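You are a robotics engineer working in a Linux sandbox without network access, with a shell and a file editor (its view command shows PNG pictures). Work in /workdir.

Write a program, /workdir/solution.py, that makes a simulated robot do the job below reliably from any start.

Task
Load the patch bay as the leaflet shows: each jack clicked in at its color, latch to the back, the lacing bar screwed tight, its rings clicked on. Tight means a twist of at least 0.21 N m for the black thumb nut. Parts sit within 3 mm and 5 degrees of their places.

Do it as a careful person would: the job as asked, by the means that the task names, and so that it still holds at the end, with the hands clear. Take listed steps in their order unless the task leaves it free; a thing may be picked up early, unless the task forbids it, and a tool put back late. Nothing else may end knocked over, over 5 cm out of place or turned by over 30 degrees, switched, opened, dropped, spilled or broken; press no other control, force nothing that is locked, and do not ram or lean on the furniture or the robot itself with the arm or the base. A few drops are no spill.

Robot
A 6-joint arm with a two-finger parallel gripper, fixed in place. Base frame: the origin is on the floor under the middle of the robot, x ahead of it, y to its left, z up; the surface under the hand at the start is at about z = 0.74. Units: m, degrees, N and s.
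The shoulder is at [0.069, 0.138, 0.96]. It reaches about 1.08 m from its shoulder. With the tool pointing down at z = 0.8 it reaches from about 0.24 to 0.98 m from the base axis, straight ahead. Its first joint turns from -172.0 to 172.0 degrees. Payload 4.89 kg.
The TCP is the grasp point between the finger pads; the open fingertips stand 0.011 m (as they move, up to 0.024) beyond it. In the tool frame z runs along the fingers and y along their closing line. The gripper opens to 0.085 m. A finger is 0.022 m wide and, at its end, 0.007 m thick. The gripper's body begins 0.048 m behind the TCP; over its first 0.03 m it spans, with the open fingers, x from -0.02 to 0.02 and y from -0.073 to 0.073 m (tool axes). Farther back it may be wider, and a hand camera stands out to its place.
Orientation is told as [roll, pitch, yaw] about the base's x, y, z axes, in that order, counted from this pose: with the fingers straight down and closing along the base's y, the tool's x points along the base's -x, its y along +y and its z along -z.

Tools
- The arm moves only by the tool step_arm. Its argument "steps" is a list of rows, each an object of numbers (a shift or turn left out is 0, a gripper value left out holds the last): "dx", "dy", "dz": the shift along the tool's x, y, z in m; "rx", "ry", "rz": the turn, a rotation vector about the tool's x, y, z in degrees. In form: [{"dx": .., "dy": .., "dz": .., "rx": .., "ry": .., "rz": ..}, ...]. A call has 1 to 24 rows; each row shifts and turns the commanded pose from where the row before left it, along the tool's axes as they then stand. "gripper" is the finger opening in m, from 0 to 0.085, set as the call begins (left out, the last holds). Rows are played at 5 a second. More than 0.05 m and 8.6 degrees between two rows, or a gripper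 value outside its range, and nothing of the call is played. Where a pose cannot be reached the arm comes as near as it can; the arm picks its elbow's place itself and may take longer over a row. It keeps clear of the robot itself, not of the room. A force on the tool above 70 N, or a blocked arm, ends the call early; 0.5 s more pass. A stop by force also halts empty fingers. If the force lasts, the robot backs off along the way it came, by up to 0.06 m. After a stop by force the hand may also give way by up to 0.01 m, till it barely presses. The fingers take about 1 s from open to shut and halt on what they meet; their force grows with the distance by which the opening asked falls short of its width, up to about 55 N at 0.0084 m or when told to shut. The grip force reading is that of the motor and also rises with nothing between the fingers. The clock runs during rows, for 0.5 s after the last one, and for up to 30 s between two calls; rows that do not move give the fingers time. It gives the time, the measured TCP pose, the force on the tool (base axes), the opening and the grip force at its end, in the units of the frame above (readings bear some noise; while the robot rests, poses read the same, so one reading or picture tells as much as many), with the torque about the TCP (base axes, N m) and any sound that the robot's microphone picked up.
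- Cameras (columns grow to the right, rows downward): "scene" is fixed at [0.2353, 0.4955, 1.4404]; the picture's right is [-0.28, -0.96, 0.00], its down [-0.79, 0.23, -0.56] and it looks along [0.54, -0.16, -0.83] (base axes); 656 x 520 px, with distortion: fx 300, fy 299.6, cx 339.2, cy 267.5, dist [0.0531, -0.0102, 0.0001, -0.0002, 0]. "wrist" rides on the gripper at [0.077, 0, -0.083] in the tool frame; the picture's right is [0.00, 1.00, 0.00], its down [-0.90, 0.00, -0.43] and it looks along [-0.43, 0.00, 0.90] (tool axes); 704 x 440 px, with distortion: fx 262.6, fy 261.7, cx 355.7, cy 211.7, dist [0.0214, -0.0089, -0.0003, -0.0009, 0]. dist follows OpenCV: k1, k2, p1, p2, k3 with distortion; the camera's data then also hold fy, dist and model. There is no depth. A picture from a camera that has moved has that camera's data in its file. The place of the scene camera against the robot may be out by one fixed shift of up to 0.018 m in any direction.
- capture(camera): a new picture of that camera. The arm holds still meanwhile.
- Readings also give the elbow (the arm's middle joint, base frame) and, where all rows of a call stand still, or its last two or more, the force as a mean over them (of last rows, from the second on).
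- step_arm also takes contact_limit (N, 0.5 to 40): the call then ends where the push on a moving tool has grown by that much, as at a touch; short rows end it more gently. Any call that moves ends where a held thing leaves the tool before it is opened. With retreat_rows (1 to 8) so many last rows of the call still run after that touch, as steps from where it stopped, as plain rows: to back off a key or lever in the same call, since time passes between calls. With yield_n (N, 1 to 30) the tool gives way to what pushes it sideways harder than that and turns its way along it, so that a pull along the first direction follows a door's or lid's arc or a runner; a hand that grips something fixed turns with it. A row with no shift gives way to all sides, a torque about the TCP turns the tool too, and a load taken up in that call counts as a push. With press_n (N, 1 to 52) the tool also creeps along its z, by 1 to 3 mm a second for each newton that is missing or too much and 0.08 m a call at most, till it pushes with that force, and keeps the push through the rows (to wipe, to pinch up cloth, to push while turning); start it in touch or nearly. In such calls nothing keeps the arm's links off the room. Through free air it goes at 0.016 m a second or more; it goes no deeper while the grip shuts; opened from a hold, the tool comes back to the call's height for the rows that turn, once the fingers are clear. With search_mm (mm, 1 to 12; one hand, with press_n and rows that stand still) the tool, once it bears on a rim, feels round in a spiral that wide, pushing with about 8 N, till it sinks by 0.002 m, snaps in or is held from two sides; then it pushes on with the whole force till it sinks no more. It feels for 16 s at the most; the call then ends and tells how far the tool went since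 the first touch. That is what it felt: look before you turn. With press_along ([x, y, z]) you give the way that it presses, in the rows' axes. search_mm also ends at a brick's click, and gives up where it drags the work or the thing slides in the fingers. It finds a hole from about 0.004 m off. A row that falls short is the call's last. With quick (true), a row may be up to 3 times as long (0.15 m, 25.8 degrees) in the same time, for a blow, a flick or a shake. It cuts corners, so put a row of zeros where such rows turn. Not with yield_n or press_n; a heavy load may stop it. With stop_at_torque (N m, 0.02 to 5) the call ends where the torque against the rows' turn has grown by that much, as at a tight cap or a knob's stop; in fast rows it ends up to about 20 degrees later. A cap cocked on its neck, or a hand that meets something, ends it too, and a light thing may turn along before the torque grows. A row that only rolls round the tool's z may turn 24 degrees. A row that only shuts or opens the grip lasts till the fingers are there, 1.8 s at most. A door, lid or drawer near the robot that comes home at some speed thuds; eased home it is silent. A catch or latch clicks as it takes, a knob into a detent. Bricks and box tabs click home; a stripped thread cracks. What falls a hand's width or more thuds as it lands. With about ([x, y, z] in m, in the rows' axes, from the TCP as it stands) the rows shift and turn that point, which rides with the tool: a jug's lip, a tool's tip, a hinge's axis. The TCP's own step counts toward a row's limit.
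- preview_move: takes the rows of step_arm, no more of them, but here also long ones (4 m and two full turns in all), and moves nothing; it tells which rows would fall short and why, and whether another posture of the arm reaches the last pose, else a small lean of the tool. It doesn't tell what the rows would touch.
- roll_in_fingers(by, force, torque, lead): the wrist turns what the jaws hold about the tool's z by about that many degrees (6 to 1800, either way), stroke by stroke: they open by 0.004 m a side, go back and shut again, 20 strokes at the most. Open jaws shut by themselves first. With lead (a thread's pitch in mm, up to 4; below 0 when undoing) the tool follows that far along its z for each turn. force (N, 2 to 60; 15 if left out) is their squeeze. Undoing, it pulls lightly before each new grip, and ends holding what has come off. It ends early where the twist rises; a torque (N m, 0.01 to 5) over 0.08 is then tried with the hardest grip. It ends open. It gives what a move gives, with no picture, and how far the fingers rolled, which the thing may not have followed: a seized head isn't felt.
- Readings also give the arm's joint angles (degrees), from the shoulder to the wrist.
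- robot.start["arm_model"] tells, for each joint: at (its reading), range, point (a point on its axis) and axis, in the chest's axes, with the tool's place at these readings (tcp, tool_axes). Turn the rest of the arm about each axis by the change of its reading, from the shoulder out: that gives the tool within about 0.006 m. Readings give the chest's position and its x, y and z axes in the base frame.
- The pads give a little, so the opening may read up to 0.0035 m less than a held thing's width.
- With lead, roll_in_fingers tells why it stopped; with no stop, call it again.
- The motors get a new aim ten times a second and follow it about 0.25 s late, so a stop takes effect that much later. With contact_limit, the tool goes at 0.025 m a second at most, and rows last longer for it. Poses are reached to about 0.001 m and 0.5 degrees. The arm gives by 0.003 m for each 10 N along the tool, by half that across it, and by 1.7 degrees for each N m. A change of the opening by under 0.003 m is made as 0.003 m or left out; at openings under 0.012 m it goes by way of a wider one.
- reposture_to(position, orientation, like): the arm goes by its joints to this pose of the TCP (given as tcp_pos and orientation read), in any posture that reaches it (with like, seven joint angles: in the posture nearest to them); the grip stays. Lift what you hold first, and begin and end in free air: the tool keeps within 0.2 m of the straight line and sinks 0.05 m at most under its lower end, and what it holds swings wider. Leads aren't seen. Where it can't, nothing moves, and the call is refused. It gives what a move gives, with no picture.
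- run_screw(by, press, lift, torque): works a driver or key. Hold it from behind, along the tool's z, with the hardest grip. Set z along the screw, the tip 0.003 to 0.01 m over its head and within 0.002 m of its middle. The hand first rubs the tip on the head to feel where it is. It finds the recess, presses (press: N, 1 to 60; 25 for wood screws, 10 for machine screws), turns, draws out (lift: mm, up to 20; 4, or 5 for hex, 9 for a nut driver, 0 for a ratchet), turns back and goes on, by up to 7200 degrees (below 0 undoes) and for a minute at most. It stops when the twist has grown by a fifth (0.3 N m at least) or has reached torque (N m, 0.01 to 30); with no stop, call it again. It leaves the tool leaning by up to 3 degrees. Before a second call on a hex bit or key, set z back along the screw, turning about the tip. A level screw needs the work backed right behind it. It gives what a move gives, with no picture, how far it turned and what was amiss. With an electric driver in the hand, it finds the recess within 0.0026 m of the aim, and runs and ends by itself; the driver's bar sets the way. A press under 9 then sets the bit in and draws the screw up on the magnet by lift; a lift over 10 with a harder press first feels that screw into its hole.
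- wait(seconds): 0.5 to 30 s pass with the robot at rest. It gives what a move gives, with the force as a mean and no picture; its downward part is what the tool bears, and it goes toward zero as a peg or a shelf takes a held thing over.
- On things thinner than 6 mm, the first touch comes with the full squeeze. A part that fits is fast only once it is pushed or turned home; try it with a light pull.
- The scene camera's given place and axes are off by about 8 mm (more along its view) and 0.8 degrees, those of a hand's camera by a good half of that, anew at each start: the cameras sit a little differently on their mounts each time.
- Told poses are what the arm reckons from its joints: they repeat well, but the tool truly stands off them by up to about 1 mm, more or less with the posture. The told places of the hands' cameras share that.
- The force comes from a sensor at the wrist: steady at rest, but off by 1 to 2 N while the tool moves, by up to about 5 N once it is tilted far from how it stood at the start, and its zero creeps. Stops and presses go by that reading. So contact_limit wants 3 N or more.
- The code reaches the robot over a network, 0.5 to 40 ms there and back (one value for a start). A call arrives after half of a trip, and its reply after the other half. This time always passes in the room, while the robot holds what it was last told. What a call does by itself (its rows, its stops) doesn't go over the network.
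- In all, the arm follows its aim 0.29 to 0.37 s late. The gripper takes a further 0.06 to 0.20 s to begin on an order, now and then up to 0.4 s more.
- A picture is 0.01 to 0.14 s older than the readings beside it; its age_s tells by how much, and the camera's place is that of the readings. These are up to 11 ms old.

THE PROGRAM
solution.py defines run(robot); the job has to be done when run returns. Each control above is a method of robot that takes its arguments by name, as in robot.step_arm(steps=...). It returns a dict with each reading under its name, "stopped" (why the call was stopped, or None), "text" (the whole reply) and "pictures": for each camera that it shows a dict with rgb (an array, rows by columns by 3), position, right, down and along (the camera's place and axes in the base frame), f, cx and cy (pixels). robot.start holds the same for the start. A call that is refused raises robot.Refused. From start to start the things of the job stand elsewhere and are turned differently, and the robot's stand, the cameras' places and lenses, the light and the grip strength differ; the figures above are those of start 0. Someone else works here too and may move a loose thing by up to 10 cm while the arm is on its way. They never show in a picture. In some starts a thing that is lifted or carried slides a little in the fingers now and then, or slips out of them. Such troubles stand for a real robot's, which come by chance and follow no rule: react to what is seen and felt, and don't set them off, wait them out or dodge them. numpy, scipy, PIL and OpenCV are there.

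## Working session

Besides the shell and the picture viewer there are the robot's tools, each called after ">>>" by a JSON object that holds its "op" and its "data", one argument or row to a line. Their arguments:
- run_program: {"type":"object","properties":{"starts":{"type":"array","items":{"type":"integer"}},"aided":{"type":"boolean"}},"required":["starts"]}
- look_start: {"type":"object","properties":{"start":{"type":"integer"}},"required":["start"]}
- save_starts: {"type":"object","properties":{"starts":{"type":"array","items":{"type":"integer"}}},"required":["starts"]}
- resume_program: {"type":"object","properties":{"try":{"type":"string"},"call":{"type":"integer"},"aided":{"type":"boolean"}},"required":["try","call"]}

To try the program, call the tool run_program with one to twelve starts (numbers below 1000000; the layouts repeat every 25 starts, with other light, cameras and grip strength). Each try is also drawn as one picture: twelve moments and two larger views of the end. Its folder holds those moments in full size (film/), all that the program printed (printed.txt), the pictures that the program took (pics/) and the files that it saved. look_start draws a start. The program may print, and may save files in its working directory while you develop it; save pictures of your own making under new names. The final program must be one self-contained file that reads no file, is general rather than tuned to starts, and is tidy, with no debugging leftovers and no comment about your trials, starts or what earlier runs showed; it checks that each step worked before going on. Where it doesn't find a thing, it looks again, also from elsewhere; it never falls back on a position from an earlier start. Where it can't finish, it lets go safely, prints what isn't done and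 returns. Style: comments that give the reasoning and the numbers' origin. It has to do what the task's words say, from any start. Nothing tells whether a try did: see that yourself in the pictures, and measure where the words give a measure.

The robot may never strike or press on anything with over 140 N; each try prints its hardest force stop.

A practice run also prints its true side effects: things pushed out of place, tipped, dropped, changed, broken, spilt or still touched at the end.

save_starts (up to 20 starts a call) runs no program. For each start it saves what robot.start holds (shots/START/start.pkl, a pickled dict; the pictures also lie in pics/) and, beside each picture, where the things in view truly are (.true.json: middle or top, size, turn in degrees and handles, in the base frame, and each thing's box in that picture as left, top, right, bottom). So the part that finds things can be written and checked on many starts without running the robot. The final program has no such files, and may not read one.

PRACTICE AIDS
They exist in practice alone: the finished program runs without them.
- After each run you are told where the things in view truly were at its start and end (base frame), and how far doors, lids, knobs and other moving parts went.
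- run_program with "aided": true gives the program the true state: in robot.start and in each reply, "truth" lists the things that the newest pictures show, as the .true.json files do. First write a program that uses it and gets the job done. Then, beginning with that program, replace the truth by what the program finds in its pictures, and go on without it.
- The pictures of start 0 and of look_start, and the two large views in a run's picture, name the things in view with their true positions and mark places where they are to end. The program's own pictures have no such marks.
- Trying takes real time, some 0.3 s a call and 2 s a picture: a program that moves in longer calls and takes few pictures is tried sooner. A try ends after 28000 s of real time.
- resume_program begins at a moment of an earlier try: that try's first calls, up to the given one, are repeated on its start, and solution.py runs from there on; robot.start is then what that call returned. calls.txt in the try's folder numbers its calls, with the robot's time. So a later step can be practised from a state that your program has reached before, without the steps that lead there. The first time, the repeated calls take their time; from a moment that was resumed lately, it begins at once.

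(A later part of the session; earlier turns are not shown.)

```bash
cd /workdir; cat src/p1*.py src/p2*.py
```

```text
"""Loads the patch bay: twelve jacks, two spacers, the lacing bar, two thumb nuts, three rings.

Outline
  1. Find the panel with the wrist camera, and calibrate that camera on the panel's colour strip.
  2. Survey the table. Parts are told apart by colour and posed by fitting their outlines.
  3. Work through the leaflet's steps in their order. A part that lies on its side is taken with
     the hand tilted, stood up on a free spot and taken again from above. It is then lowered till
     it touches, felt into place, and checked by sound, depth and a picture.

Lengths are in mm, angles in degrees and forces in N. Sizes of parts, panel and hand were measured
in rectified wrist pictures and by touching with the fingertips; no place is assumed.
"""
import itertools
import math
from dataclasses import dataclass
from functools import lru_cache

import cv2
import numpy as np
from scipy.optimize import least_squares
from scipy.spatial.transform import Rotation


# ------------------------------------------------------------------------------------ geometry

X, Y, UP = np.eye(3)


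class Trouble(Exception):
    """A step did not work out; whoever catches this looks again and retries."""


class Missing(Exception):
    """A step cannot be done at all."""


def turn(axis, angle):
    return cv2.Rodrigues(np.radians(angle) * np.asarray(axis, float))[0]


def heading(angle):
    return np.array([math.cos(math.radians(angle)), math.sin(math.radians(angle)), 0.0])


def bearing(vector):
    return math.degrees(math.atan2(vector[1], vector[0]))


def wrap(angle):
    return (angle + 180) % 360 - 180


def ramp(value, zero, one):
    return np.clip((value - zero) / (one - zero), 0, 1)


def level_distance(a, b):
    return math.hypot(a[0] - b[0], a[1] - b[1])


class Frame:
    """A rigid placement. frame @ frame chains two; frame @ points maps points out of the frame."""

    def __init__(self, axes=np.eye(3), origin=(0, 0, 0)):
        self.axes, self.origin = np.array(axes, float), np.array(origin, float)

    def __matmul__(self, other):
        if isinstance(other, Frame):
            return Frame(self.axes @ other.axes, self @ other.origin)
        return np.asarray(other, float) @ self.axes.T + self.origin

    def inverse(self):
        return Frame(self.axes.T, -self.origin @ self.axes)

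    def moved(self, shift):
        return Frame(self.axes, self.origin + shift)

    def turned(self, axis, angle, about):
        rotation = turn(axis, angle)
        return Frame(rotation @ self.axes, rotation @ (self.origin - about) + about)

    @property
    def yaw(self):
        return bearing(self.axes[:, 1]) - 90


# The hand always closes along a level line, so a pose is (x, y, z, yaw, pitch). The camera rides
# on the side opposite to the yaw's heading; a positive pitch lifts it, a negative one lowers it.

def tool_axes(yaw, pitch):
    return turn(UP, yaw) @ turn(Y, pitch) @ np.diag([-1.0, 1.0, -1.0])


def tool_frame(pose):
    return Frame(tool_axes(pose[3], pose[4]), pose[:3])


def shifted(pose, shift):
    return pose + np.r_[shift, 0, 0]


def backed(pose, distance):
    """The pose drawn back along the fingers."""
    return shifted(pose, -distance * tool_frame(pose).axes[:, 2])


def between(poses, step, angle):
    """Poses along straight legs through the given ones, at most a step or an angle apart."""
    dense = []
    for a, b in zip(poses, poses[1:]):
        legs = max(np.linalg.norm((b - a)[:3]) / step, np.linalg.norm((b - a)[3:]) / angle)
        dense.extend(np.linspace(a, b, max(1, math.ceil(legs - 1e-6)) + 1)[1:])
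    return dense


def box(xs, ys, zs):
    """Corners of a box; a single number stands for that much to either side."""
    spans = [(-s, s) if np.isscalar(s) else s for s in (xs, ys, zs)]
    return np.array(list(itertools.product(*spans)), float)


def drum(radius, zs):
    return np.array([radius * heading(a) + z * UP for a in range(0, 360, 18) for z in zs])


def tube(points, radius):
    """Convex lengths of a round wire that is bent through points of the x-z plane."""
    ball = radius * np.array([turn(Y, a) @ heading(b) for a in range(0, 180, 45)
                              for b in range(0, 360, 45)])
    ends = [ball + (x, 0, z) for x, z in points]
    return [np.vstack(pair) for pair in zip(ends, ends[1:])]


# --------------------------------------------------------------------------------------- parts

@dataclass(eq=False)
class Shape:
    """A part as it stands when fitted: origin under its foot, z up, y to the panel's back."""
    pieces: list      # convex solids that make up its outline
    rests: list       # how it can lie on the table, as turns from upright; the usual ways first
    usual: int        # how many of those are usual, the others come from falls
    period: int       # turn about z after which it looks the same; 0 for round parts
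    waist: float      # height along z at which it is taken when it lies
    tip: float        # height of the fingertips when it is held upright
    brass: int = 0    # so many of the pieces, the last ones, are of brass

    def __post_init__(self):
        self.points = np.vstack(self.pieces)
        self.low, self.high = self.points.min(0), self.points.max(0)
        self.middle = (self.low + self.high) / 2
        self.corners = box(*zip(self.low, self.high))
        self.lattice = np.array(list(itertools.product(     # its box as points, to test for room
            *(np.linspace(a, b, 2 + int((b - a) / 10)) for a, b in zip(self.low, self.high)))))


UPRIGHT, INVERTED = np.eye(3), turn(X, 180)
ON_SIDE = [turn(Y, 90), turn(Y, -90)]
ON_BACK = turn(X, 90)
ON_LATCH = turn(X, -83)     # rib and latch tip bear, which leaves the jack 7 degrees off level

NOSE = [box(7.3, 8, (0, 8.5)), box(3.7, (8, 10.7), (1, 9)),
        np.vstack([box(3.7, (9.7, 10.7), (8, 8)), box(3.7, (11.7, 12.9), (18.5, 18.5))])]
TEETH = [box(xs, (y - 1.5, y + 1.5), (24, 32.5))
         for xs in ((-8.4, -5), (5, 8.4)) for y in np.arange(-2, 3) * 4.1]
LOOP = [(-13, 18), (-13, 34), (-11, 39), (-6, 41.2), (6, 41.2), (11, 39), (13, 34), (13, 18)]

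# A seated jack's foot is 8 mm below the rim of its port, so fingertips at 11 mm clear that rim.
JACK = Shape(NOSE + [box(8.4, 9.8, (8.5, 24))] + TEETH,
             ON_SIDE + [UPRIGHT, ON_BACK, ON_LATCH, INVERTED], 3, 360, waist=14, tip=11)
COUPLER = Shape(NOSE + [box(8.4, 9.8, (8.5, 25.5)), drum(6, (25.5, 28)), drum(4.5, (28, 36.5))],
                ON_SIDE + [UPRIGHT, ON_BACK, ON_LATCH], 3, 360, waist=14, tip=11, brass=2)
RING = Shape([box(17, (-12, -7.8), (0, 10)), box(17, (7.8, 12), (0, 10)), box(17, 11.8, (10, 17.5))]
             + tube(LOOP, 2.8), [ON_BACK, UPRIGHT, ON_SIDE[0]], 2, 180, waist=9.5, tip=10)
SPACER = Shape([drum(7.5, (0, 42))], [UPRIGHT, ON_BACK], 1, 0, waist=21, tip=20)
NUT = Shape([drum(13.3, (5, 17.5)), drum(6.5, (0, 5))], [UPRIGHT, INVERTED, ON_BACK], 1, 0,
            waist=8, tip=5, brass=1)
BAR = Shape([box(178, 7.5, (0, 11))], [UPRIGHT], 1, 180, waist=0, tip=2)

# name: shape, colour class, how many there are
KINDS = {
    "blue": (JACK, "blue", 4), "yellow": (JACK, "yellow", 2), "cream": (COUPLER, "pale", 2),
    "red": (JACK, "red", 2), "green": (JACK, "green", 2), "spacer": (SPACER, "pale", 2),
    "bar": (BAR, "pale", 1), "nut": (NUT, "dark", 2), "ring": (RING, "orange", 3),
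}
JACK_ORDER = ("blue", "yellow", "cream", "red", "green")    # the leaflet's steps 2 to 6


@dataclass(eq=False)
class Part:
    name: str
    frame: Frame
    coarseness: float = math.inf    # of the view that it was found in
    placed: bool = False            # the hand has put it there, so its heading is known

    @property
    def shape(self):
        return KINDS[self.name][0]

    @property
    def middle(self):
        return self.frame @ self.shape.middle

    @property
    def solid(self):
        return self.frame, self.shape.corners

    @property
    def uprightness(self):
        """1 standing, 0 lying, -1 upside down."""
        return round(self.frame.axes[2, 2])


def resting(shape, axes, place, floor):
    """The frame of a part with these axes whose middle is over a place and which bears on floor."""
    origin = np.r_[place[:2] - (axes @ shape.middle)[:2], floor - (shape.points @ axes[2]).min()]
    return Frame(axes, origin)


# The panel's frame: origin on the table under the middle of the colour strip, x from port 1 to
# port 12, y to the back.
PITCH = 24
CELLS = (np.arange(12) - 5.5) * PITCH
STRIP_TOP, STRIP_DEPTH = 11.9, 22
PORT_Y, PORT_RIM, JACK_SEAT = 32.8, 39, 31
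PLATE_TOP = 32
STUDS, STUD_Y, STUD_TIP = (-168, 168), 50.1, 96
BAR_SEAT = PLATE_TOP + SPACER.high[2]
BAR_TOP = BAR_SEAT + BAR.high[2]
PIPS = (-100, 0, 100)
RING_SEAT = BAR_TOP - 9
BOARD = box(219, (-12, 88), (0, 12))
PLATE = box(201, (13, 61), (12, 38))
STRIP = box(6 * PITCH, STRIP_DEPTH / 2, (STRIP_TOP, STRIP_TOP))
STUD_BOXES = [box((x - 3, x + 3), (STUD_Y - 3, STUD_Y + 3), (PLATE_TOP, STUD_TIP)) for x in STUDS]

# The leaflet is an A3 sheet on a folded stand. Its frame lies in the middle of the lower edge.
LEAFLET_HALF = 210
LEAFLET = (Frame(turn(X, -31)), box(LEAFLET_HALF + 5, (-3, 120), (0, 310)))


# ----------------------------------------------------------------------------------------- arm

PAD_HALF = 11     # half the width of a finger


def fingertip(opening):
    """How far the fingertips stand beyond the TCP; the linkage swings them out as they shut."""
    return float(np.interp(opening, (0, 20, 40, 60, 85), (23.1, 23.5, 21.8, 18.2, 10)))


@lru_cache(maxsize=None)
def hand_model(opening):
    """The hand as balls (x, y, z, radius) in the tool frame; the fingers as bare points."""
    tip, gap = fingertip(opening), opening / 2
    balls = []
    for side in (-1, 1):
        # Distance from the tip and thickness there: a finger thickens behind its pad.
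        for back, thick in ((0, 7), (4, 7), (8, 11), (14, 12), (20, 13), (26, 14), (32, 16)):
            balls += [(x, side * (gap + y), tip - back, 0) for x in np.linspace(-11, 11, 5)
                      for y in ((0, thick / 2, thick) if back == 0 else (0, thick))]
        knuckle, elbow = np.array([gap + 14, tip - 46]), np.array([51 + opening / 8, -52])
        for y, z in np.linspace(knuckle, elbow, 4):
            balls += [(x, side * y, z, 14) for x in (-7, 7)]
        balls += [(0, side * 45, -75, 22), (-42, side * 10, -98, 22), (-42, side * 10, -118, 22),
                  (78, side * 4, -85, 17), (86, side * 4, -102, 19)]    # link, plug box, camera
    balls += [(0, 0, -84, 38), (0, 0, -115, 42), (55, 0, -115, 22), (0, 0, -150, 48),
              (0, 0, -195, 50)]
    return np.array([(x, y, z, r and r + 3) for x, y, z, r in balls])   # 3 mm for the rough fit


class Arm:
    """Moves the hand through poses, and knows what the joints can reach."""

    def __init__(self, robot):
        self.robot, self.reply = robot, robot.start
        self.opening = 1000 * self.reply["width"]
        self.aim = self.measured      # rows count from the commanded pose, which is never told
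        self.adopt()
        self.camera = self.aim.inverse() @ (1000 * np.array(self.reply["pictures"]["wrist"]["position"]))
        model = self.reply["arm_model"]
        at = 1000 * np.array(model["point"])[[0, 1, 3, 4, 5, 6]]
        across = np.array(model["axis"][1])
        tcp = 1000 * np.array(model["tcp"])
        wrist = np.r_[tcp[:2], at[4, 2]]      # the model is given with the tool pointing down

        def span(a, b):
            return np.linalg.norm(np.cross(b - a, across))

        self.shoulder = at[0] + 1000 * np.array(self.reply["chest position"])
        self.sideways = (wrist - at[0]) @ across
        self.upper, self.fore = span(at[1], at[2]), span(at[2], at[3])
        self.wrist_link, self.hand_length = span(at[3], wrist), wrist[2] - tcp[2]
        self.roll_limit = model["range"][6][1] - 4

    @property
    def measured(self):
        axes = Rotation.from_euler("xyz", self.reply["orientation"], degrees=True).as_matrix()
        return Frame(axes @ tool_axes(0, 0), 1000 * np.array(self.reply["tcp_pos"]))

    @property
    def width(self):
        return 1000 * self.reply["width"]

    def azimuth(self, place):
        return bearing(place[:3] - self.shoulder)

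    def radius(self, place):
        return level_distance(place, self.shoulder)

    def unwound(self, pose):
        """The same pose, with its yaw in the turn that the last joint can take."""
        centre = self.azimuth(pose) - 10
        return np.r_[pose[:3], centre + wrap(pose[3] - centre), pose[4]]

    def around(self, radius, azimuth, height, yaw, pitch):
        return np.r_[(self.shoulder + radius * heading(azimuth))[:2], height, yaw, pitch]

    def swing(self, a, b):
        """Poses from one to another along an arc round the shoulder, which the arm can follow."""
        ends = [np.r_[self.radius(pose), self.azimuth(pose), pose[2:]] for pose in (a, b)]
        return [self.around(*p) for p in np.linspace(*ends, 2 + int(abs(ends[0][1] - ends[1][1]) / 20))]

    def links(self, pose):
        """Balls round wrist and forearm at a pose (elbow up), or None if it is out of reach."""
        axes = tool_axes(pose[3], pose[4])
        wrist = pose[:3] - self.hand_length * axes[:, 2] - self.shoulder
        if math.hypot(*wrist[:2]) < 2 * self.sideways:
            return None
        swing = bearing(wrist) - math.degrees(math.asin(self.sideways / math.hypot(*wrist[:2])))
        out, across = heading(swing), heading(swing + 90)
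        inward = np.cross(across, axes[:, 2])
        inward /= np.linalg.norm(inward)
        roll = math.degrees(math.atan2(-inward @ axes[:, 1], inward @ axes[:, 0]))
        roll = swing - pose[3] + wrap(roll - swing + pose[3])
        joint = wrist + self.wrist_link * inward
        end = joint - self.sideways * across
        span = np.linalg.norm(end)
        bend = (span ** 2 - self.upper ** 2 - self.fore ** 2) / (2 * self.upper * self.fore)
        # The elbow stays 8 degrees short of straight, and 20 short of its folded stop.
        if not -0.8 < bend < 0.99 or abs(roll) > self.roll_limit:
            return None
        rise = math.asin(end[2] / span) + math.acos(
            (span ** 2 + self.upper ** 2 - self.fore ** 2) / (2 * span * self.upper))
        elbow = self.upper * (math.cos(rise) * out + math.sin(rise) * UP)
        centres = np.vstack([wrist, joint, (joint + end) / 2, np.linspace(end, elbow, 6)[:4]])
        return np.c_[centres + self.shoulder, np.full(len(centres), 65)]

    def call(self, rows, **options):
        """Plays rows, and keeps the idea of the commanded pose in step with the readings."""
        self.reply = self.robot.step_arm(steps=rows, **options)
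        now = self.measured
        shift = now.origin - self.aim.origin
        twist = Rotation.from_matrix(now.axes @ self.aim.axes.T).as_rotvec(degrees=True)
        # The arm sticks within about 0.7 mm and 0.4 degrees of its aim: only more than that
        # shows that the controller has moved the aim.
        stopped = self.reply["stopped"] or "press_n" in options
        shift *= 1 if np.linalg.norm(shift) > 1.5 else (0.5, 0.5, 1) if stopped else 0.25
        twist *= 1 if np.linalg.norm(twist) > 0.8 else 0.25
        self.aim = Frame(turn(twist, 1) @ self.aim.axes, self.aim.origin + shift)
        return self.reply

    def move(self, *poses, step=44, angle=7.5, settle=1, **options):
        """Goes straight through the poses. Tells whether a touch ended the move."""
        dense = between([self.pose, *poses], step, angle)
        dense += dense[-1:] * settle
        while dense:
            batch, dense, rows = dense[:24], dense[24:], []
            for frame in map(tool_frame, batch):
                row = self.aim.inverse() @ frame
                values = np.r_[row.origin / 1000,
                               Rotation.from_matrix(row.axes).as_rotvec(degrees=True)]
                rows.append(dict(zip(("dx", "dy", "dz", "rx", "ry", "rz"), values.tolist())))
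                self.aim = frame
            self.pose = batch[-1]
            stopped = self.call(rows, **options)["stopped"]
            if stopped or np.linalg.norm(self.measured.origin - self.pose[:3]) > 8:
                self.adopt()
                if stopped and ("force on the tool changed" in stopped or "torque grew" in stopped):
                    return True
                raise Trouble(f"the move ended early ({stopped or 'it fell short'})")
        return False

    def adopt(self):
        """Takes the place where the hand has ended up as the pose to go on from."""
        joints = self.reply["joint angles"]
        rough = joints[0] - joints[6]       # tells which full turn the yaw is in
        self.pose = np.r_[self.aim.origin, rough + wrap(self.aim.yaw - rough),
                          self.reply["orientation"][1]]

    def feel(self, pose, force):
        """Goes slowly to a pose, and stops at a touch of that force."""
        return self.move(pose, step=5 if force > 4 else 2.5, contact_limit=force)

    def press(self, force, rows=3, **options):
        """Presses along the fingers where the hand stands. Tells whether a click was heard."""
        self.call([{}] * rows, press_n=force, **options)
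        self.adopt()
        return any(word in str(self.reply.get("heard")) for word in ("snap", "click"))

    def roll(self, angle, lead=0, **options):
        """Turns clockwise about the fingers, sinking by a thread's lead. Tells whether it jammed."""
        count = math.ceil(abs(angle) / 20)
        row = Frame(turn(UP, angle / count), lead * angle / count / 360 * UP)
        for _ in range(count):
            self.aim = self.aim @ row
        self.call([{"rz": angle / count, "dz": row.origin[2] / 1000}] * count, **options)
        self.adopt()
        return "torque grew" in (self.reply["stopped"] or "")

    def grip(self, opening):
        self.call([{}], gripper=opening / 1000)
        self.opening = round(self.width)
        return self.width
```

```bash
cd /workdir; cat src/p3*.py src/p4*.py
```

```text
# ------------------------------------------------------------------------------------ pictures

# Colours are judged by log(R/G) and log(B/G) relative to the table's wood, which takes out the
# light, the camera's cast and the shadows. In that plane each plastic lies along a ray from the
# wood: the ray's direction and tolerance, and how far out a pixel is surely of that colour.
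HUES = {"red": (15, 27, 0.32), "orange": (-47, 29, 0.32), "yellow": (-94, 17, 0.30),
        "green": (180, 28, 0.28), "blue": (120, 24, 0.58)}
GREY = heading(118)[:2]     # white, cream, metal and black lie on blue's ray, at 0.1 to 0.4


def log_colour(rgb, floor=1):
    logs = np.log(cv2.GaussianBlur(rgb, (0, 0), 0.6) + floor)
    return logs[..., ::2] - logs[..., 1:2], logs.mean(2)


def wood_colour(views):
    """The wood's chroma: the warmest of the large, even areas in the pictures."""
    chroma = np.vstack([log_colour(v.rgb)[0][v.clear & (v.rgb.min(2) > 40)] for v in views])
    counts, reds, blues = np.histogram2d(*chroma.T, bins=100, range=[(-1, 1), (-1, 1)])
    counts = cv2.blur(counts, (5, 5)) * 25 / len(chroma)
    peaks = np.argwhere((counts > 0.06) & (counts == cv2.dilate(counts, np.ones((7, 7)))))
    i, j = max(peaks, key=lambda peak: peak[0] - peak[1])
    return np.median(chroma[np.abs(chroma - (reds[i], blues[j])).max(1) < 0.07], axis=0)


def grown(mask, pixels):
    size = 2 * int(pixels) + 1
    return cv2.dilate(np.float32(mask), cv2.getStructuringElement(cv2.MORPH_ELLIPSE, (size, size)))


def peak(scores):
    """The best score of a map, and its place (column, row) to a fraction of a cell."""
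    _, best, _, (col, row) = cv2.minMaxLoc(scores)
    place = np.array([col, row], float)
    for k, (line, i) in enumerate(((scores[row], col), (scores[:, col], row))):
        if 0 < i < len(line) - 1:
            place[k] += (line[i - 1] - line[i + 1]) / (2 * (line[i - 1] + line[i + 1]) - 4 * best - 1e-9)
    return best, place


class View:
    """One wrist picture, freed of the lens's distortion, with the camera's place."""

    def __init__(self, picture, tool, opening, mount):
        self.lens = np.array([[picture["f"], 0, picture["cx"]],
                              [0, picture.get("fy", picture["f"]), picture["cy"]], [0, 0, 1]])
        self.size = picture["rgb"].shape[1::-1]
        maps = cv2.initUndistortRectifyMap(self.lens, np.array(picture.get("dist", [0.0] * 5)),
                                           None, self.lens, self.size, cv2.CV_32FC1)
        self.rgb = cv2.remap(picture["rgb"], *maps, cv2.INTER_CUBIC,
                             borderMode=cv2.BORDER_REPLICATE).astype(np.float32)
        self.told = Frame(np.transpose([picture[k] for k in ("right", "down", "along")]),
                          1000 * np.array(picture["position"]))
        self.tool, self.opening = tool, opening
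        self.set_mount(mount)

    def set_mount(self, mount):
        """Applies the camera's offset from its told place, and marks what the hand hides."""
        self.camera = self.told @ mount
        tip, gap = fingertip(self.opening), self.opening / 2
        edge = [(PAD_HALF + 6, tip + 8), (PAD_HALF, tip), (-PAD_HALF, tip), (-PAD_HALF, tip - 30)]
        slot = self.project(self.tool @ ([(x, 1 - gap, z) for x, z in edge]
                                         + [(x, gap - 1, z) for x, z in edge[::-1]]))
        self.rows = int(slot[[1, -2], 1].min()) - 5
        clear = np.zeros(self.size[::-1], np.uint8)
        clear[:self.rows] = 1       # the rows above the fingertips, and the slot between the fingers
        self.clear = cv2.fillPoly(clear, [np.int32(np.round(slot))], 1) > 0

    def project(self, points, camera=None):
        camera = camera or self.camera
        rays = (np.asarray(points, float) - camera.origin) @ camera.axes @ self.lens.T
        return rays[..., :2] / np.maximum(rays[..., 2:], 1)

    def on_plane(self, pixel, height):
        ray = self.camera.axes @ np.linalg.solve(self.lens, np.r_[pixel, 1])
        return self.camera.origin + ray * (height - self.camera.origin[2]) / min(ray[2], -1e-3)

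    def pixel_size(self, point):
        return max((point - self.camera.origin) @ self.camera.axes[:, 2], 1) / self.lens[0, 0]

    def shows(self, points):
        """Whether all the points lie in the part of the picture that the hand leaves free."""
        pixels = np.int32(np.clip(self.project(points), -1, 1e4)).reshape(-1, 2)
        return bool((pixels > 2).all() and (pixels < np.array(self.size) - 2).all()
                    and self.clear[pixels[:, 1], pixels[:, 0]].all())

    def coarseness(self, point):
        """How poorly the view tells a place on the table: far off and slanting is poor."""
        sight = self.camera.origin - point
        return (sight @ sight) / max(sight[2], 1) / self.lens[0, 0]

    def covered(self, solids):
        """The pixels that these convex solids cover."""
        mask = np.zeros(self.size[::-1], np.uint8)
        for solid in solids:
            # What reaches behind the camera is cut off 20 mm in front of it.
            depths = (solid - self.camera.origin) @ self.camera.axes[:, 2] - 20
            front, back = np.flatnonzero(depths > 0), np.flatnonzero(depths <= 0)
            cuts = [solid[i] + (solid[j] - solid[i]) * depths[i] / (depths[i] - depths[j])
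                    for i in front for j in back]
            if len(front):
                pixels = np.round(self.project(np.vstack([solid[front], *cuts])))
                cv2.fillConvexPoly(mask, cv2.convexHull(np.int32(pixels)), 1)
        return mask

    def flatten(self, image, frame, half, cell):
        """An image as it falls on a frame's x-y plane: columns along x and rows along y."""
        xs, ys = (np.arange(-round(h / cell), round(h / cell) + 1) * cell for h in half)
        pixels = self.project(frame @ np.dstack([*np.meshgrid(xs, ys), np.zeros((len(ys), len(xs)))]))
        return cv2.remap(np.float32(image), np.float32(np.clip(pixels, -9, 9999)), None,
                         cv2.INTER_LINEAR)

    def sort_colours(self, wood):
        """Gives each pixel its share, 0 to 1, of each colour class."""
        balanced = self.rgb * np.float32(np.exp([-wood[0], 0, -wood[1]]))
        # The floor of 6 grey levels keeps the grain in dark places from passing for colour.
        chroma, light = log_colour(balanced, floor=6)
        near = self.clear & (np.abs(chroma).max(2) < 0.07)

        def local_wood(values):     # sheen and shade change slowly across the table
            small = [cv2.GaussianBlur(cv2.resize(np.float32(v), None, fx=1 / 8, fy=1 / 8,
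                                                 interpolation=cv2.INTER_AREA), (0, 0), 4)
                     for v in (values * near, near)]
            overall = np.median(values[near]) if near.any() else np.median(values)
            return cv2.resize((small[0] + 0.01 * overall) / (small[1] + 0.01), self.size)

        if near.sum() > 2000:
            chroma = chroma - np.dstack([local_wood(chroma[..., k]) for k in (0, 1)])
        light = light - local_wood(light)
        strength = np.linalg.norm(chroma, axis=2)
        hue = np.degrees(np.arctan2(chroma[..., 1], chroma[..., 0]))
        self.shares = {}
        for name, (direction, tolerance, sure) in HUES.items():
            own = strength * (np.abs(wrap(hue - direction)) < tolerance)
            core = grown(own * (own > sure), 2)
            # An edge pixel mixes plastic and wood: its share is its colour against its neighbours'.
            self.shares[name] = np.where(core > 0, np.minimum(own / (0.75 * np.clip(core, sure, 0.9)), 1), 0)
        plain = grown(sum(self.shares.values()) > 0.5, 1) == 0
        grey, darkness = chroma @ GREY * plain, ramp(-light, 0.45, 0.7)
        self.shares["pale"] = ramp(grey / np.clip(grown(grey, 2), 0.16, 0.35), 0.2, 0.8) * (1 - darkness)
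        self.shares["dark"] = np.maximum(ramp(grey, 0.035, 0.13) * darkness,
                                         ramp(-light, 0.65, 1.05) * plain)
        self.wood = np.clip(1 - sum(self.shares.values()), 0, 1)
        self.shares["brass"] = self.shares["yellow"] + self.shares["orange"]


# ---------------------------------------------------------------------- finding the fixed things

def best_layout(view, plane, zones, reach, angles, cell):
    """Slides and turns a layout over a level plane; gives its best score and its frame there.

    A zone is (map, weight, x, y, length, depth): the map's mean over that rectangle counts with
    that weight.
    """
    extent = max(math.hypot(abs(x) + dx / 2, abs(y) + dy / 2) for _, _, x, y, dx, dy in zones)
    maps = {id(z[0]): z[0] for z in zones}
    maps = {k: view.flatten(m, plane, (reach + extent,) * 2, cell) for k, m in maps.items()}
    size, inner = next(iter(maps.values())).shape, round(reach / cell)
    middle, results = size[0] // 2, []
    for angle in angles:
        warp = cv2.getRotationMatrix2D((middle, middle), angle, 1)
        turned = {k: cv2.warpAffine(m, warp, size) for k, m in maps.items()}
        total = 0
        for image, weight, x, y, length, depth in zones:
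            mean = cv2.blur(turned[id(image)], (int(length / cell) | 1, int(depth / cell) | 1))
            total = total + weight * cv2.getRectSubPix(mean, (2 * inner + 1,) * 2,
                                                       (middle + x / cell, middle + y / cell))
        score, place = peak(total)
        axes = turn(UP, angle)
        results.append((score, plane @ Frame(axes, axes @ np.r_[(place - inner) * cell, 0])))
    return max(results, key=lambda result: result[0])


def strip_colours(view, panel):
    """The kind of jack that each cell of the strip asks for."""
    names = []
    for x in CELLS:
        plane = panel @ Frame(origin=(x, 0, STRIP_TOP))
        names.append(max(JACK_ORDER, key=lambda name: view.flatten(
            view.shares[KINDS[name][1]], plane, (8, 7), 1).mean()))
    return names


def spot_panel(view, floor):
    """The panel's rough frame, by its look: a coloured strip with a dark plate behind it."""
    colour = sum(view.shares[name] for name in ("blue", "yellow", "red", "green")) * view.clear
    dark, wood = view.shares["dark"] * view.clear, view.wood * view.clear
    zones = [(colour, 1, 0, 0, 288, 18), (wood, 0.6, 0, -24, 288, 14), (dark, 0.5, 0, 37, 280, 24),
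             (wood, 0.4, -160, 0, 24, 14), (wood, 0.4, 160, 0, 24, 14)]
    plane = Frame(origin=view.on_plane((view.size[0] / 2, view.rows / 2), floor + STRIP_TOP))
    _, frame = best_layout(view, plane, zones, 330, range(0, 360, 5), 5)
    _, frame = best_layout(view, frame, zones, 30, np.arange(-5, 5.5), 2)
    panel = frame.moved(-STRIP_TOP * UP)
    names = strip_colours(view, panel)
    # It is the panel if the strip asks for just the jacks that there are.
    if view.shows(panel @ STRIP) and all(names.count(name) == KINDS[name][2] for name in JACK_ORDER):
        return panel
    return None


FINE = 0.3      # mm per pixel of the flattened strip; a cell's pitch is a whole number of these


def strip_picture(view, panel):
    return view.flatten(view.rgb, panel @ Frame(origin=(0, 0, STRIP_TOP)), (165, 24), FINE)


def strip_marks(view, panel, sample, reach):
    """Where the sample's cells show in a view, as rows of (x on the strip, column, row)."""
    flat, marks, slack = strip_picture(view, panel), [], round(reach / FINE)
    for x in CELLS:
        # The patch spans the cell with its number, and a little of the neighbours' colours.
        middle, size = np.array(flat.shape[1::-1]) // 2 + (round(x / FINE), 0), np.array([89, 65])
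        patch = cv2.getRectSubPix(sample, size.tolist(), middle.tolist())
        around = cv2.getRectSubPix(flat, (size + 2 * slack).tolist(), middle.tolist())
        score, place = peak(cv2.matchTemplate(around, patch, cv2.TM_CCOEFF_NORMED))
        plane = panel @ Frame(origin=np.r_[(place - slack) * FINE + (x, 0), STRIP_TOP])
        if score > 0.8 and np.abs(place - slack).max() < slack and view.shows(plane @ box(13, 10, 0)):
            marks.append((x, *view.project(plane.origin)))
    return np.reshape(marks, (-1, 3))


def strip_offset(sample):
    """The strip's frame within the sample, by the dark borders round its cells."""
    smooth, steps = cv2.GaussianBlur(sample, (0, 0), 1.5), np.arange(-15, 16)
    # A border has two edges about 2 mm apart; the second blur melts them into one.
    dy, dx = (cv2.GaussianBlur(np.linalg.norm(slope, axis=2), (0, 0), 1.2 / FINE)
              for slope in np.gradient(smooth, axis=(0, 1)))
    row, column = np.array(dx.shape) // 2
    side, end, half = (round(length / FINE) for length in (PITCH, STRIP_DEPTH / 2, 6 * PITCH))
    along = sum(dx[row - 25:row + 26, column + k * side + steps].sum(0) for k in range(-6, 7))
    shifts = []
    for first in (column - half, column):
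        across = sum(dy[row + k * end + steps, first:first + half].sum(1) for k in (-1, 1))
        shifts.append((peak(np.add.outer(across, along))[1] - 15) * FINE)
    skew = bearing(shifts[1] - shifts[0] + (6 * PITCH, 0))
    return Frame(turn(UP, skew), np.r_[np.mean(shifts, axis=0), 0])


def calibrate(views, panel):
    """Fits the camera's mount and the panel's frame to views of the strip from several sides.

    The camera sits some 5 mm and 0.5 degrees off its told place, while the parts need 1 mm. Gives
    the mount, the panel's frame and the pixels by which the marks typically miss.
    """
    def frames(values):
        return (Frame(turn(values[:3], 1), values[3:6]),
                Frame(turn(UP, panel.yaw + values[6]), panel.origin + values[7:10]))

    def misses(values):
        mount, frame = frames(values)
        # The sample's scale is free, since it is only as true as the height it was made for.
        points = [frame @ (np.outer(m[:, 0] * (1 + values[10] / 150), X) + STRIP_TOP * UP) for m in marks]
        return np.concatenate([(view.project(p, view.told @ mount) - m[:, 1:]).ravel()
                               for view, p, m in zip(views, points, marks)])

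    def sample(shown):
        whole = [strip_picture(view, panel) for view in shown if view.shows(panel @ STRIP)]
        if not whole:
            raise Trouble("no view shows the whole colour strip")
        return np.median(whole, axis=0)

    # At first only the first view can serve as the sample, as the others don't yet agree with it.
    for shown, reach in ((views[:1], 11), (views, 6), (views, 3), (views, 3)):
        panel = panel @ strip_offset(sample(shown))
        cells = sample(shown)
        marks = [strip_marks(view, panel, cells, reach) for view in views]
        if sum(len(m) >= 6 for m in marks) < 5:
            raise Trouble("too few views show the colour strip")
        fit = least_squares(misses, np.zeros(11), loss="soft_l1", f_scale=0.4)
        mount, panel = frames(fit.x)
        for view in views:
            view.set_mount(mount)
    return mount, panel @ strip_offset(sample(views)), np.median(np.abs(fit.fun))


def table_edge(views, panel):
    """The table's outline: the hull of the patch of wood on which the panel stands."""
    cell, half = 10, 1100
    wood, seen = np.zeros((2, 2 * half // cell + 1, 2 * half // cell + 1))
    for view in views:
        # Slanting rays count for less: along them, the gap to the next table is hidden.
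        offsets = np.mgrid[-half:half + 1:cell, -half:half + 1:cell][::-1].transpose(1, 2, 0)
        eye = panel.inverse() @ view.camera.origin
        steep = ramp(np.linalg.norm(offsets - eye[:2], axis=2) / eye[2], 1.7, 0.5)
        wood += steep * view.flatten(view.wood * view.clear, panel, (half, half), cell)
        seen += steep * view.flatten(view.clear, panel, (half, half), cell)
    solid = cv2.morphologyEx(np.uint8(wood > 0.6 * seen + 0.01), cv2.MORPH_OPEN, np.ones((5, 5)))
    _, labels = cv2.connectedComponents(solid)
    near = labels[half // cell - 30:half // cell + 30, half // cell - 30:half // cell + 30]
    if not near.any():
        raise Trouble("no table shows round the panel")
    cells = np.argwhere(labels == np.bincount(near[near > 0]).argmax())[:, ::-1] * cell - half
    return cv2.convexHull(np.float32((panel @ np.c_[cells, np.zeros(len(cells))])[:, :2]))


def spot_leaflet(view, panel):
    """The leaflet's frame and a score, by the corners and the lower edge of its white sheet."""
    pale, wood = view.shares["pale"] * view.clear, view.wood * view.clear
    zones = [(pale, 1, 0, 9, 400, 10), (wood, 1, 0, -9, 400, 10)]
    for side in (-1, 1):
        zones += [(pale, 0.25, side * (LEAFLET_HALF - 14), 10, 16, 12),
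                  (wood, 0.25, side * (LEAFLET_HALF + 18), 6, 16, 12)]
    return best_layout(view, panel @ Frame(origin=(0, 240, 0)), zones, 260, range(-30, 31, 2), 4)


def spot_bar(view, plane, reach, angles):
    """The bar's frame and a score, by its look: a pale band with wood round it."""
    pale, wood = view.shares["pale"] * view.clear, view.wood * view.clear
    zones = [(pale, 1, 0, 0, 350, 10)]
    for side in (-1, 1):
        zones += [(wood, 0.3, 0, side * 15, 350, 8), (wood, 0.2, side * 187, 0, 10, 10)]
    score, frame = best_layout(view, plane.moved(BAR.high[2] * UP), zones, reach, angles, 3)
    return score, frame.moved(-BAR.high[2] * UP)


def dark_dot(view, plane, radius, reach):
    """The middle of a dark dot on a light face, near the plane's origin; None if none shows."""
    cell = 0.25
    if not view.shows(plane @ box(radius + reach, radius + reach, 0)):
        return None
    rim, inner = round((radius + 2.2) / cell), round(reach / cell)
    flat = view.flatten(view.rgb[..., 2], plane, ((rim + inner) * cell,) * 2, cell)
    distance = np.hypot(*np.mgrid[-rim:rim + 1, -rim:rim + 1]) * cell
    score, place = peak(cv2.matchTemplate(flat, np.float32(ramp(distance, radius - 1, radius + 1)),
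                                          cv2.TM_CCOEFF_NORMED))
    return plane @ np.r_[(place - inner) * cell, 0] if score > 0.6 else None


# ---------------------------------------------------------------------- finding the loose parts

class Outline:
    """Compares a part's outline with the colours of a picture, in a window round a point."""

    def __init__(self, view, name, point, usable, doubt=0.15):
        self.view, (self.shape, colour, _) = view, KINDS[name]
        self.grain = view.pixel_size(point)
        self.radius = np.linalg.norm(self.shape.high - self.shape.low) / 2
        corners = view.project(point + box(*[0.8 * self.radius + 6] * 3))
        self.corner = np.clip(corners.min(0), 0, np.array(view.size) - 8).astype(int)
        far = np.clip(corners.max(0), self.corner + 8, view.size).astype(int)
        window = np.s_[self.corner[1]:far[1], self.corner[0]:far[0]]
        layers = [colour, "brass"] if self.shape.brass else [colour]
        self.share = np.float32(np.dstack([view.shares[layer][window] for layer in layers]))
        self.wood = view.wood[window][..., None]
        # Only its own colours speak for the part and only wood against it. Anything else may be
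        # its dark mouth, a shaded face or a thing in front of it, and counts little.
        known = np.minimum(self.share.sum(2, keepdims=True) + self.wood, 1)
        self.weight = np.float32((doubt + (1 - doubt) * known) * usable[window][..., None])
        self.splits = np.cumsum([len(piece) for piece in self.shape.pieces])[:-1]

    def draw(self, frame, fine=4):
        """The part as it would show, drawn oversize and then shrunk for smooth edges."""
        shape, (rows, columns, layers) = self.shape, self.share.shape
        pixels = (self.view.project(frame @ shape.points) - self.corner + 0.5) * fine - 0.5
        pieces = np.split(np.int32(np.clip(pixels * 16, -1e6, 1e6)), self.splits)
        paints = [(255, 0)] * (len(pieces) - shape.brass) + [(0, 255)] * shape.brass
        # Brass sits on one end of a part, and is drawn last when that end faces the camera.
        facing = (frame.inverse() @ self.view.camera.origin - shape.middle)[2] \
            * (shape.pieces[-1].mean(0) - shape.middle)[2] > 0
        image = np.zeros((rows * fine, columns * fine, layers), np.uint8)
        for piece, paint in list(zip(pieces, paints))[::1 if facing else -1]:
            cv2.fillConvexPoly(image, cv2.convexHull(piece), paint, shift=4)
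        image = cv2.resize(image, (columns, rows), interpolation=cv2.INTER_AREA)
        return cv2.GaussianBlur(np.float32(image) / 255, (0, 0), 0.7).reshape(self.share.shape)

    def misses(self, frame):
        return (np.sqrt(self.weight) * (self.draw(frame) - self.share)).ravel()

    def cost(self, frame):
        """The area, in square mm, by which outline and colour disagree."""
        return float((self.misses(frame) ** 2).sum()) * self.grain ** 2

    def match(self, frame):
        """Overlap over union in and closely round the outline; 0 if most of it is hidden."""
        drawn = self.draw(frame)
        weight = self.weight * grown(drawn.sum(2) > 0.5, 1 + 3 / self.grain)[..., None]
        if (self.weight * drawn).sum() < 0.45 * drawn.sum() + 1:
            return 0.0
        return float((weight * np.minimum(drawn, self.share)).sum()
                     / (weight * np.maximum(drawn, self.share)).sum())

    def bare(self, frame):
        """Whether plain table shows over most of the outline, so that the part is not there."""
        drawn = self.draw(frame)
        return (drawn * self.weight * self.wood).sum() > 0.55 * drawn.sum() + 1

    def refine(self, frame, slides=(X, Y), spins=(UP,)):
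        """Gauss-Newton over these shifts and turns; a unit of each is about half a pixel."""
        def nudged(start, units):
            for axis, amount in zip(spins, units[len(slides):]):
                start = start.turned(axis, amount * 45 * self.grain / self.radius,
                                     start @ self.shape.middle)
            return start.moved(0.5 * self.grain * units[:len(slides)] @ np.array(slides))

        # Turning a round part about its own axis changes nothing.
        spins = [axis for axis in spins if self.shape.period or abs(axis @ frame.axes[:, 2]) < 0.9]
        count = len(slides) + len(spins)
        for _ in range(10):
            now = self.misses(frame)
            slopes = np.array([self.misses(nudged(frame, unit / 2)) - self.misses(nudged(frame, -unit / 2))
                               for unit in np.eye(count)])
            units = np.clip(-np.linalg.solve(slopes @ slopes.T + 0.3 * np.eye(count), slopes @ now), -4, 4)
            frame = nudged(frame, units)
            if np.abs(units).max() < 0.15:
                break
        return frame

    def search(self, point, floor):
        """Tries every way of lying and every heading near a point, and gives the best frame."""
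        shape, view, slack = self.shape, self.view, round(9 / self.grain)
        gain = cv2.copyMakeBorder(self.weight * (2 * self.share - 1), *[slack] * 4, cv2.BORDER_CONSTANT)
        pixel, found = view.project(point), []
        for index, rest in enumerate(shape.rests):
            tries = []
            for angle in range(0, (shape.period or 1) if abs(rest[2, 2]) > 0.5 else 360, 12):
                frame = resting(shape, turn(UP, angle) @ rest, point, floor)
                middle = frame @ shape.middle
                drawn = self.draw(frame.moved(view.on_plane(pixel, middle[2]) - middle), 2)
                score, place = peak(cv2.matchTemplate(gain, drawn, cv2.TM_CCORR))
                tries.append((score, angle, frame.moved(view.on_plane(pixel + place - slack, middle[2]) - middle)))
            tries.sort(key=lambda t: -t[0])
            # An outline also fits fairly well end for end, so the best other heading is kept too.
            rival = [t for t in tries if abs(wrap(t[1] - tries[0][1])) > 50][:1]
            # The ways of lying that come only from a fall have to fit better by a pixel's rim.
            extra = 40 * self.grain * (index >= shape.usual)
            found += [(extra - score * self.grain ** 2, extra, frame) for score, _, frame in tries[:1] + rival]
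        fits = [(extra, self.refine(frame)) for _, extra, frame in sorted(found, key=lambda f: f[0])[:4]]
        return min(fits, key=lambda fit: fit[0] + self.cost(fit[1]))[1]
```

```bash
cd /workdir; cat src/p5*.py
```

```text
# ------------------------------------------------------------------------- what is on the table

# The colour that gives a part away, and the kinds that it may then be. Pale and dark come last,
# as the coloured parts have pale and dark spots of their own.
CLUES = [(colour, [colour]) for colour in ("blue", "red", "green")] + [
    ("orange", ["ring"]), ("pale", ["cream", "spacer"]), ("yellow", ["yellow"]), ("dark", ["nut"])]
GOOD_MATCH = 0.6    # true parts overlap their outlines by 0.7 to 0.95


class Bench:
    """What is known of the table and of the things on it."""

    def __init__(self, panel, views):
        self.panel, self.floor = panel, panel.origin[2]
        self.loose, self.fitted = [], []
        self.edge = table_edge(views, panel)
        score, leaflet = max((spot_leaflet(view, panel) for view in views), key=lambda f: f[0])
        if score < 2.1:     # of 3 for a sheet that is all white
            raise Trouble("the leaflet does not show")
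        # A wall stands along that edge of the table which lies behind the panel.
        angle = cv2.minAreaRect(self.edge)[2]
        axes = turn(UP, panel.yaw + (angle - panel.yaw + 45) % 90 - 45)
        wall = Frame(axes, axes[:, 1] * (self.edge[:, 0] @ axes[:2, 1]).max() + self.floor * UP)
        self.fixtures = [(panel, corners) for corners in (BOARD, PLATE, *STUD_BOXES)] + [
            (leaflet @ LEAFLET[0], LEAFLET[1]), (wall, box(1500, (0, 500), (0, 1500)))]

    def inside(self, place):
        """How far inside the table's edge a place lies."""
        return cv2.pointPolygonTest(self.edge, (float(place[0]), float(place[1])), True)

    def gaps(self, points, without=None):
        """Each point's distance from the nearest thing, all taken as boxes; below 0 inside one."""
        gaps = np.full(len(points), np.inf)
        for frame, corners in self.fixtures + [p.solid for p in self.loose + self.fitted if p is not without]:
            local = frame.inverse() @ points
            beyond = np.maximum(corners[0] - local, local - corners[-1])
            gaps = np.minimum(gaps, np.linalg.norm(np.maximum(beyond, 0), axis=1)
                              + np.minimum(beyond.max(1), 0))
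        return gaps

    def usable(self, view):
        """The pixels in which small loose parts can be told from everything else."""
        grey = np.uint8(view.shares["pale"] + view.shares["dark"] > 0.5)
        grain = view.pixel_size(view.on_plane((view.size[0] / 2, view.rows / 2), self.floor))
        wide = cv2.morphologyEx(grey, cv2.MORPH_OPEN, np.ones((int(42 / grain) | 1,) * 2))  # the floor
        solids = [(self.panel, STRIP)] + self.fixtures[1:-1] + [
            part.solid for part in self.loose + self.fitted if part in self.fitted or part.name == "bar"]
        return view.clear & (grown(wide | view.covered([f @ c for f, c in solids]), 2) == 0)

    def notice(self, view):
        """Updates the small loose parts from a view, and gives those that it shows well."""
        usable, seen = self.usable(view), []
        known = [p for p in self.loose if p.name != "bar" and view.shows(p.middle)]
        areas = {p: grown(view.covered([p.frame @ p.shape.points]), 2) > 0 for p in known}
        for part in known:
            others = sum((areas[p] & ~areas[part] for p in known if p is not part), 0) > 0
            outline = Outline(view, part.name, part.middle, usable & np.logical_not(others))
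            gain = part.coarseness / view.coarseness(part.middle)
            if outline.bare(part.frame):
                self.loose.remove(part)
            elif gain < 0.8:        # an earlier view has shown it better
                usable &= ~areas[part]
            elif (gain < 1.3 or part.placed) and view.shows(part.frame @ part.shape.points):
                frame = outline.refine(part.frame)
                if outline.match(frame) > GOOD_MATCH + 0.12:
                    part.frame, part.coarseness = frame, view.coarseness(part.middle)
                    usable &= grown(view.covered([frame @ part.shape.points]), 2) == 0
                    seen.append(part)
        for colour, names in CLUES:
            left = (view.shares[colour] > 0.5) & usable
            while (patch := self.next_patch(view, left)) is not None:
                if part := self.identify(view, names, patch, usable):
                    own = grown(view.covered([part.frame @ part.shape.points]), 2) > 0
                    usable, left = usable & ~own, left & ~own
                    rivals = [p for p in self.loose if p.name != "bar" and level_distance(p.middle, part.middle) < 16]
                    if all(part.coarseness < 1.25 * p.coarseness for p in rivals):
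                        self.loose = [p for p in self.loose if p not in rivals] + [part]
                        seen.append(part)
        return seen

    def next_patch(self, view, left):
        """Takes the next patch that could be a part out of a mask, and gives its place."""
        while left.any():
            depth = cv2.distanceTransform(np.uint8(grown(left, 1)), cv2.DIST_L2, 3) * left
            centre = np.array(np.unravel_index(depth.argmax(), depth.shape))
            grain = view.pixel_size(view.on_plane(centre[::-1], self.floor + 10))
            if depth.max() < 3:     # only slivers are left
                return None
            pixels = np.argwhere(left)
            for _ in range(3):      # drift to the middle of what lies within a part's size
                near = pixels[np.linalg.norm(pixels - centre, axis=1) < max(27 / grain, 8)]
                centre = near.mean(0)
            place = view.on_plane(centre[::-1], self.floor + 10)
            left[tuple(near.T)] = False
            sight = view.camera.origin - place
            # From more than 52 degrees off plumb, a standing and a lying part look alike.
            if len(near) * grain ** 2 > 90 and math.hypot(*sight[:2]) < 1.3 * sight[2] \
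                    and self.inside(place) > -10:
                return place
        return None

    def identify(self, view, names, place, usable):
        """The part of one of these kinds that best fits the picture near a place, if any does."""
        fits = []
        for name in names:
            outline = Outline(view, name, place, usable)
            frame = outline.search(place, self.floor)
            fits.append((outline.match(frame), Part(name, frame, view.coarseness(place))))
        match, part = max(fits, key=lambda fit: fit[0])
        return part if match > GOOD_MATCH and view.shows(part.frame @ part.shape.points) else None

    def notice_bar(self, views):
        """Sets the bar's rough place from the view that shows it best."""
        self.loose = [part for part in self.loose if part.name != "bar"]
        fits = []
        for view in views:
            plane = Frame(origin=view.on_plane((view.size[0] / 2, view.rows / 2), self.floor))
            _, frame = spot_bar(view, plane, 260, range(0, 180, 3))
            fits.append(spot_bar(view, frame, 20, np.arange(-2, 2.1, 0.5)))
        score, frame = max(fits, key=lambda fit: fit[0])
        if score > 1.6:     # of 2 for a band that is all pale with all wood round it
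            self.loose.append(Part("bar", frame))


# ------------------------------------------------------------------------------------ planning

APPROACH = 45       # the last stretch to a grasp is felt; from there the tips clear the tallest part
CRUISE = 52         # hand and load cross the table this high, over any part that has been moved


@dataclass(eq=False)
class Grasp:
    purpose: str        # "fit" the part, "stand" it up, or just "shift" it to a better place
    pose: np.ndarray
    width: float
    held: Part          # the part in the tool's frame
    tilt: float         # the hand's pitch when it lets go
    opening: int = 0
    room: float = 0
    end: np.ndarray = None      # the pose in which it lets go


class Planner:
    """Finds grasps, free spots and routes that keep clear of what is on the bench."""

    def __init__(self, arm, bench):
        self.arm, self.bench = arm, bench

    def room(self, poses, opening, load=None, without=None, height=1):
        """The least gap that arm, hand and load keep; -inf if out of reach or below that height."""
        hand = hand_model(round(opening))
        cargo = load.frame @ load.shape.lattice if load else np.zeros((0, 3))
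        centres, radii = [], []
        for pose in poses:
            links, tool = self.arm.links(pose), tool_frame(pose)
            if links is None:
                return -math.inf
            centres += [tool @ hand[:, :3], links[:, :3], tool @ cargo]
            radii += [hand[:, 3], links[:, 3], np.full(len(cargo), -2)]     # a load may touch down
        centres, radii = np.vstack(centres), np.concatenate(radii)
        if (centres[:, 2] - radii).min() < self.bench.floor + height:
            return -math.inf
        return (self.bench.gaps(centres, without) - np.maximum(radii, 0)).min()

    def route(self, goal, load):
        """Poses from the hand's to a goal: straight if it is near, else up, across and down."""
        start, opening = self.arm.pose, self.arm.opening
        need = min(12, self.room([start], opening, load) - 1, self.room([goal], opening, load) - 1)
        if np.linalg.norm((goal - start)[:3]) < 80 and np.linalg.norm((goal - start)[3:]) < 25 \
                and self.room(between([start, goal], 8, 3), opening, load) > max(need, 1):
            return [goal]
        for level in self.bench.floor + np.arange(60, 400, 20):
            for slack in (0, 60, 150):
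                # Nothing overhangs, so straight up is safe; the arm may have to draw in, though.
                ends = [self.raised(pose, level, slack) for pose in (start, goal)]
                across = self.arm.swing(*ends)
                climbs = [between([pose, end], 15, 5) for pose, end in zip((start, goal), ends)
                          if level_distance(pose, end) > 1]
                if self.room(between([across[0], *across], 20, 6), opening, load, height=CRUISE) > 14 \
                        and all(self.room(climb, opening, load) > max(need, 3) for climb in climbs):
                    # The arm follows late and would cut the corners, so it dwells in them.
                    up, down = (3 * int(np.abs(end - pose).max() > 1) for pose, end in zip((start, goal), ends))
                    return across[:1] * up + across[1:-1] + across[-1:] * down + [goal]
        raise Trouble("there is no free way for the hand")

    def raised(self, pose, level, slack):
        """The pose lifted to a level, and moved towards the middle of the arm's reach as needed."""
        radius, azimuth = self.arm.radius(pose), self.arm.azimuth(pose)
        for step in range(slack, slack + 200, 10):
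            lifted = self.arm.around(radius + np.clip(600 - radius, -step, step), azimuth,
                                     max(pose[2], level), *pose[3:])
            if self.arm.links(lifted) is not None:
                break
        return lifted

    def viewpoint(self, point, distance, yaw, pitch):
        """The pose from which a point shows in the middle of the rows above the fingertips."""
        sight = self.arm.camera + distance * turn(Y, -13) @ UP
        return self.arm.unwound(np.r_[point - tool_axes(yaw, pitch) @ sight, yaw, pitch])

    def grasps(self, part, purpose):
        """The grasps that serve a purpose, whether or not there is room for them."""
        shape, axes, lying = part.shape, part.frame.axes, part.uprightness == 0
        if purpose != "shift" and (purpose == "fit") != (part.uprightness == 1):
            return
        across = bearing(np.cross(axes[:, 2], UP) if lying else axes[:, 1])
        step = 15 if not shape.period and not lying else 90 if purpose == "shift" else 180
        pitches = {"fit": (0,), "stand": (45, -45, 37, -37, 53, -53, 32, 58),
                   "shift": (0, 15, -15, 30, -30, 45, -45)}[purpose]
        for yaw, pitch in itertools.product(np.arange(0, 360, step) + across + 90, pitches):
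            line, lean = heading(yaw + 90), math.radians(pitch)
            tilt = pitch
            if purpose == "stand":      # a quarter turn about the closing line brings its top up
                tilt -= math.degrees(math.atan2(axes[:, 2] @ heading(yaw), axes[2, 2])) if lying \
                    else math.copysign(90, pitch)
            width = np.ptp(shape.points @ axes.T @ line)
            if abs(tilt) > 60 or width > 50:
                continue
            # The fingertips' middle: its lower corner keeps 2 mm off the table, and a tilted
            # hand holds 3 mm short so that the other corner clears the table after the turn.
            tips = part.frame @ np.r_[shape.middle[:2], shape.waist]
            tips += line * ((part.middle - tips) @ line) + 3 * np.sign(pitch) * heading(yaw)
            tips[2] = self.bench.floor + max(2 + PAD_HALF * abs(math.sin(lean)),
                                             shape.tip * (part.uprightness == 1))
            pose = self.arm.unwound(backed(np.r_[tips, yaw, pitch], fingertip(width)))
            held = Part(part.name, tool_frame(pose).inverse() @ part.frame)
            yield Grasp(purpose, pose, width, held, tilt)

    def open_grasps(self, part, purpose, need):
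        """Those grasps that have room, each with the widest opening that has; the best first."""
        found = []
        for grasp in self.grasps(part, purpose):
            way = [backed(grasp.pose, d) for d in (0, 8, 16, 30, APPROACH)]
            if self.arm.links(shifted(grasp.pose, 20 * UP)) is None:
                continue
            for play in (6, 3.5, 2):
                grasp.opening = round(grasp.width + 2 * play)
                grasp.room = self.room(way, grasp.opening, without=part)
                if grasp.room >= need:
                    grasp.room = min(grasp.room, 6) + play
                    found.append(grasp)
                if grasp.room >= need or grasp.room < -5:
                    break

        def effort(grasp):      # 1 mm of room is worth about 5 degrees of tilt, or 60 of turning
            ideal = 45 if purpose == "stand" else 0
            return (abs(abs(grasp.pose[4]) - ideal) / 5 + (grasp.pose[4] < 0) - grasp.room
                    + abs(grasp.pose[3] - self.arm.pose[3]) / 60)
        return sorted(found, key=effort)

    def fitting(self, grasp, goal):
        """The pose that brings the held part to its goal, if there is one with room."""
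        poses, period = [], grasp.held.shape.period
        for angle in range(0, 360, period or 30):
            tool = goal @ Frame(turn(UP, angle)) @ grasp.held.frame.inverse()
            pose = self.arm.unwound(np.r_[tool.origin, tool.yaw, 0])
            if self.room([shifted(pose, d * UP) for d in (0, 15, 30, 60)], grasp.width + 7) > 1:
                poses.append(pose)
        return min(poses, key=lambda pose: abs(pose[3] - grasp.pose[3]), default=None)

    def free_spot(self, grasp, goal, part=None):
        """A pose in which to let go on the table, so that the part can be taken further from there."""
        bench, held = self.bench, grasp.held
        spots = bench.panel @ np.array([(x, y, 10) for x in range(-700, 701, 20) for y in range(-400, 301, 20)])
        gaps = bench.gaps(spots, without=part)
        costs = [(level_distance(spot, grasp.pose) + 0.5 * level_distance(spot, goal.origin) - 4 * min(gap, 65), spot)
                 for spot, gap in zip(spots, gaps)
                 if gap > 40 and 420 < self.arm.radius(spot) < 820 and bench.inside(spot) > 60]
        for _, spot in sorted(costs, key=lambda cost: cost[0])[:300:3]:
            yaws = self.arm.azimuth(spot) - 10 + np.arange(-150, 151, 30)
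            for yaw in sorted(yaws, key=lambda yaw: abs(yaw - grasp.pose[3])):
                axes = tool_axes(yaw, grasp.tilt)
                laid = Part(held.name, resting(held.shape, axes @ held.frame.axes, spot, bench.floor))
                pose = np.r_[laid.frame.origin - axes @ held.frame.origin, yaw, grasp.tilt]
                if self.room([pose, shifted(pose, 40 * UP)], grasp.width + 12, held, part) > 12 \
                        and self.room([backed(pose, APPROACH)], grasp.width + 12, None, part) > 12 \
                        and self.leads_on(laid, goal, part):
                    return pose
        return None

    def leads_on(self, laid, goal, part):
        """Whether a part that is laid down like this can be stood up or fitted next."""
        purpose = "fit" if laid.uprightness == 1 else "stand"
        return any(abs(grasp.pose[4]) in (0, 45) and grasp.pose[4] >= 0
                   and self.room([grasp.pose, backed(grasp.pose, 2 * APPROACH)], grasp.width + 12, None, part) > 6
                   for grasp in self.grasps(laid, purpose))

    def plan(self, part, goal, need, purposes=("fit", "stand", "shift")):
        """The grasp that gets a part furthest towards its goal, with the pose that it ends in."""
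        for purpose in purposes:
            for grasp in self.open_grasps(part, purpose, need)[:4]:
                grasp.end = self.fitting(grasp, goal) if purpose == "fit" else self.free_spot(grasp, goal, part)
                if grasp.end is not None:
                    return grasp
        return None
```

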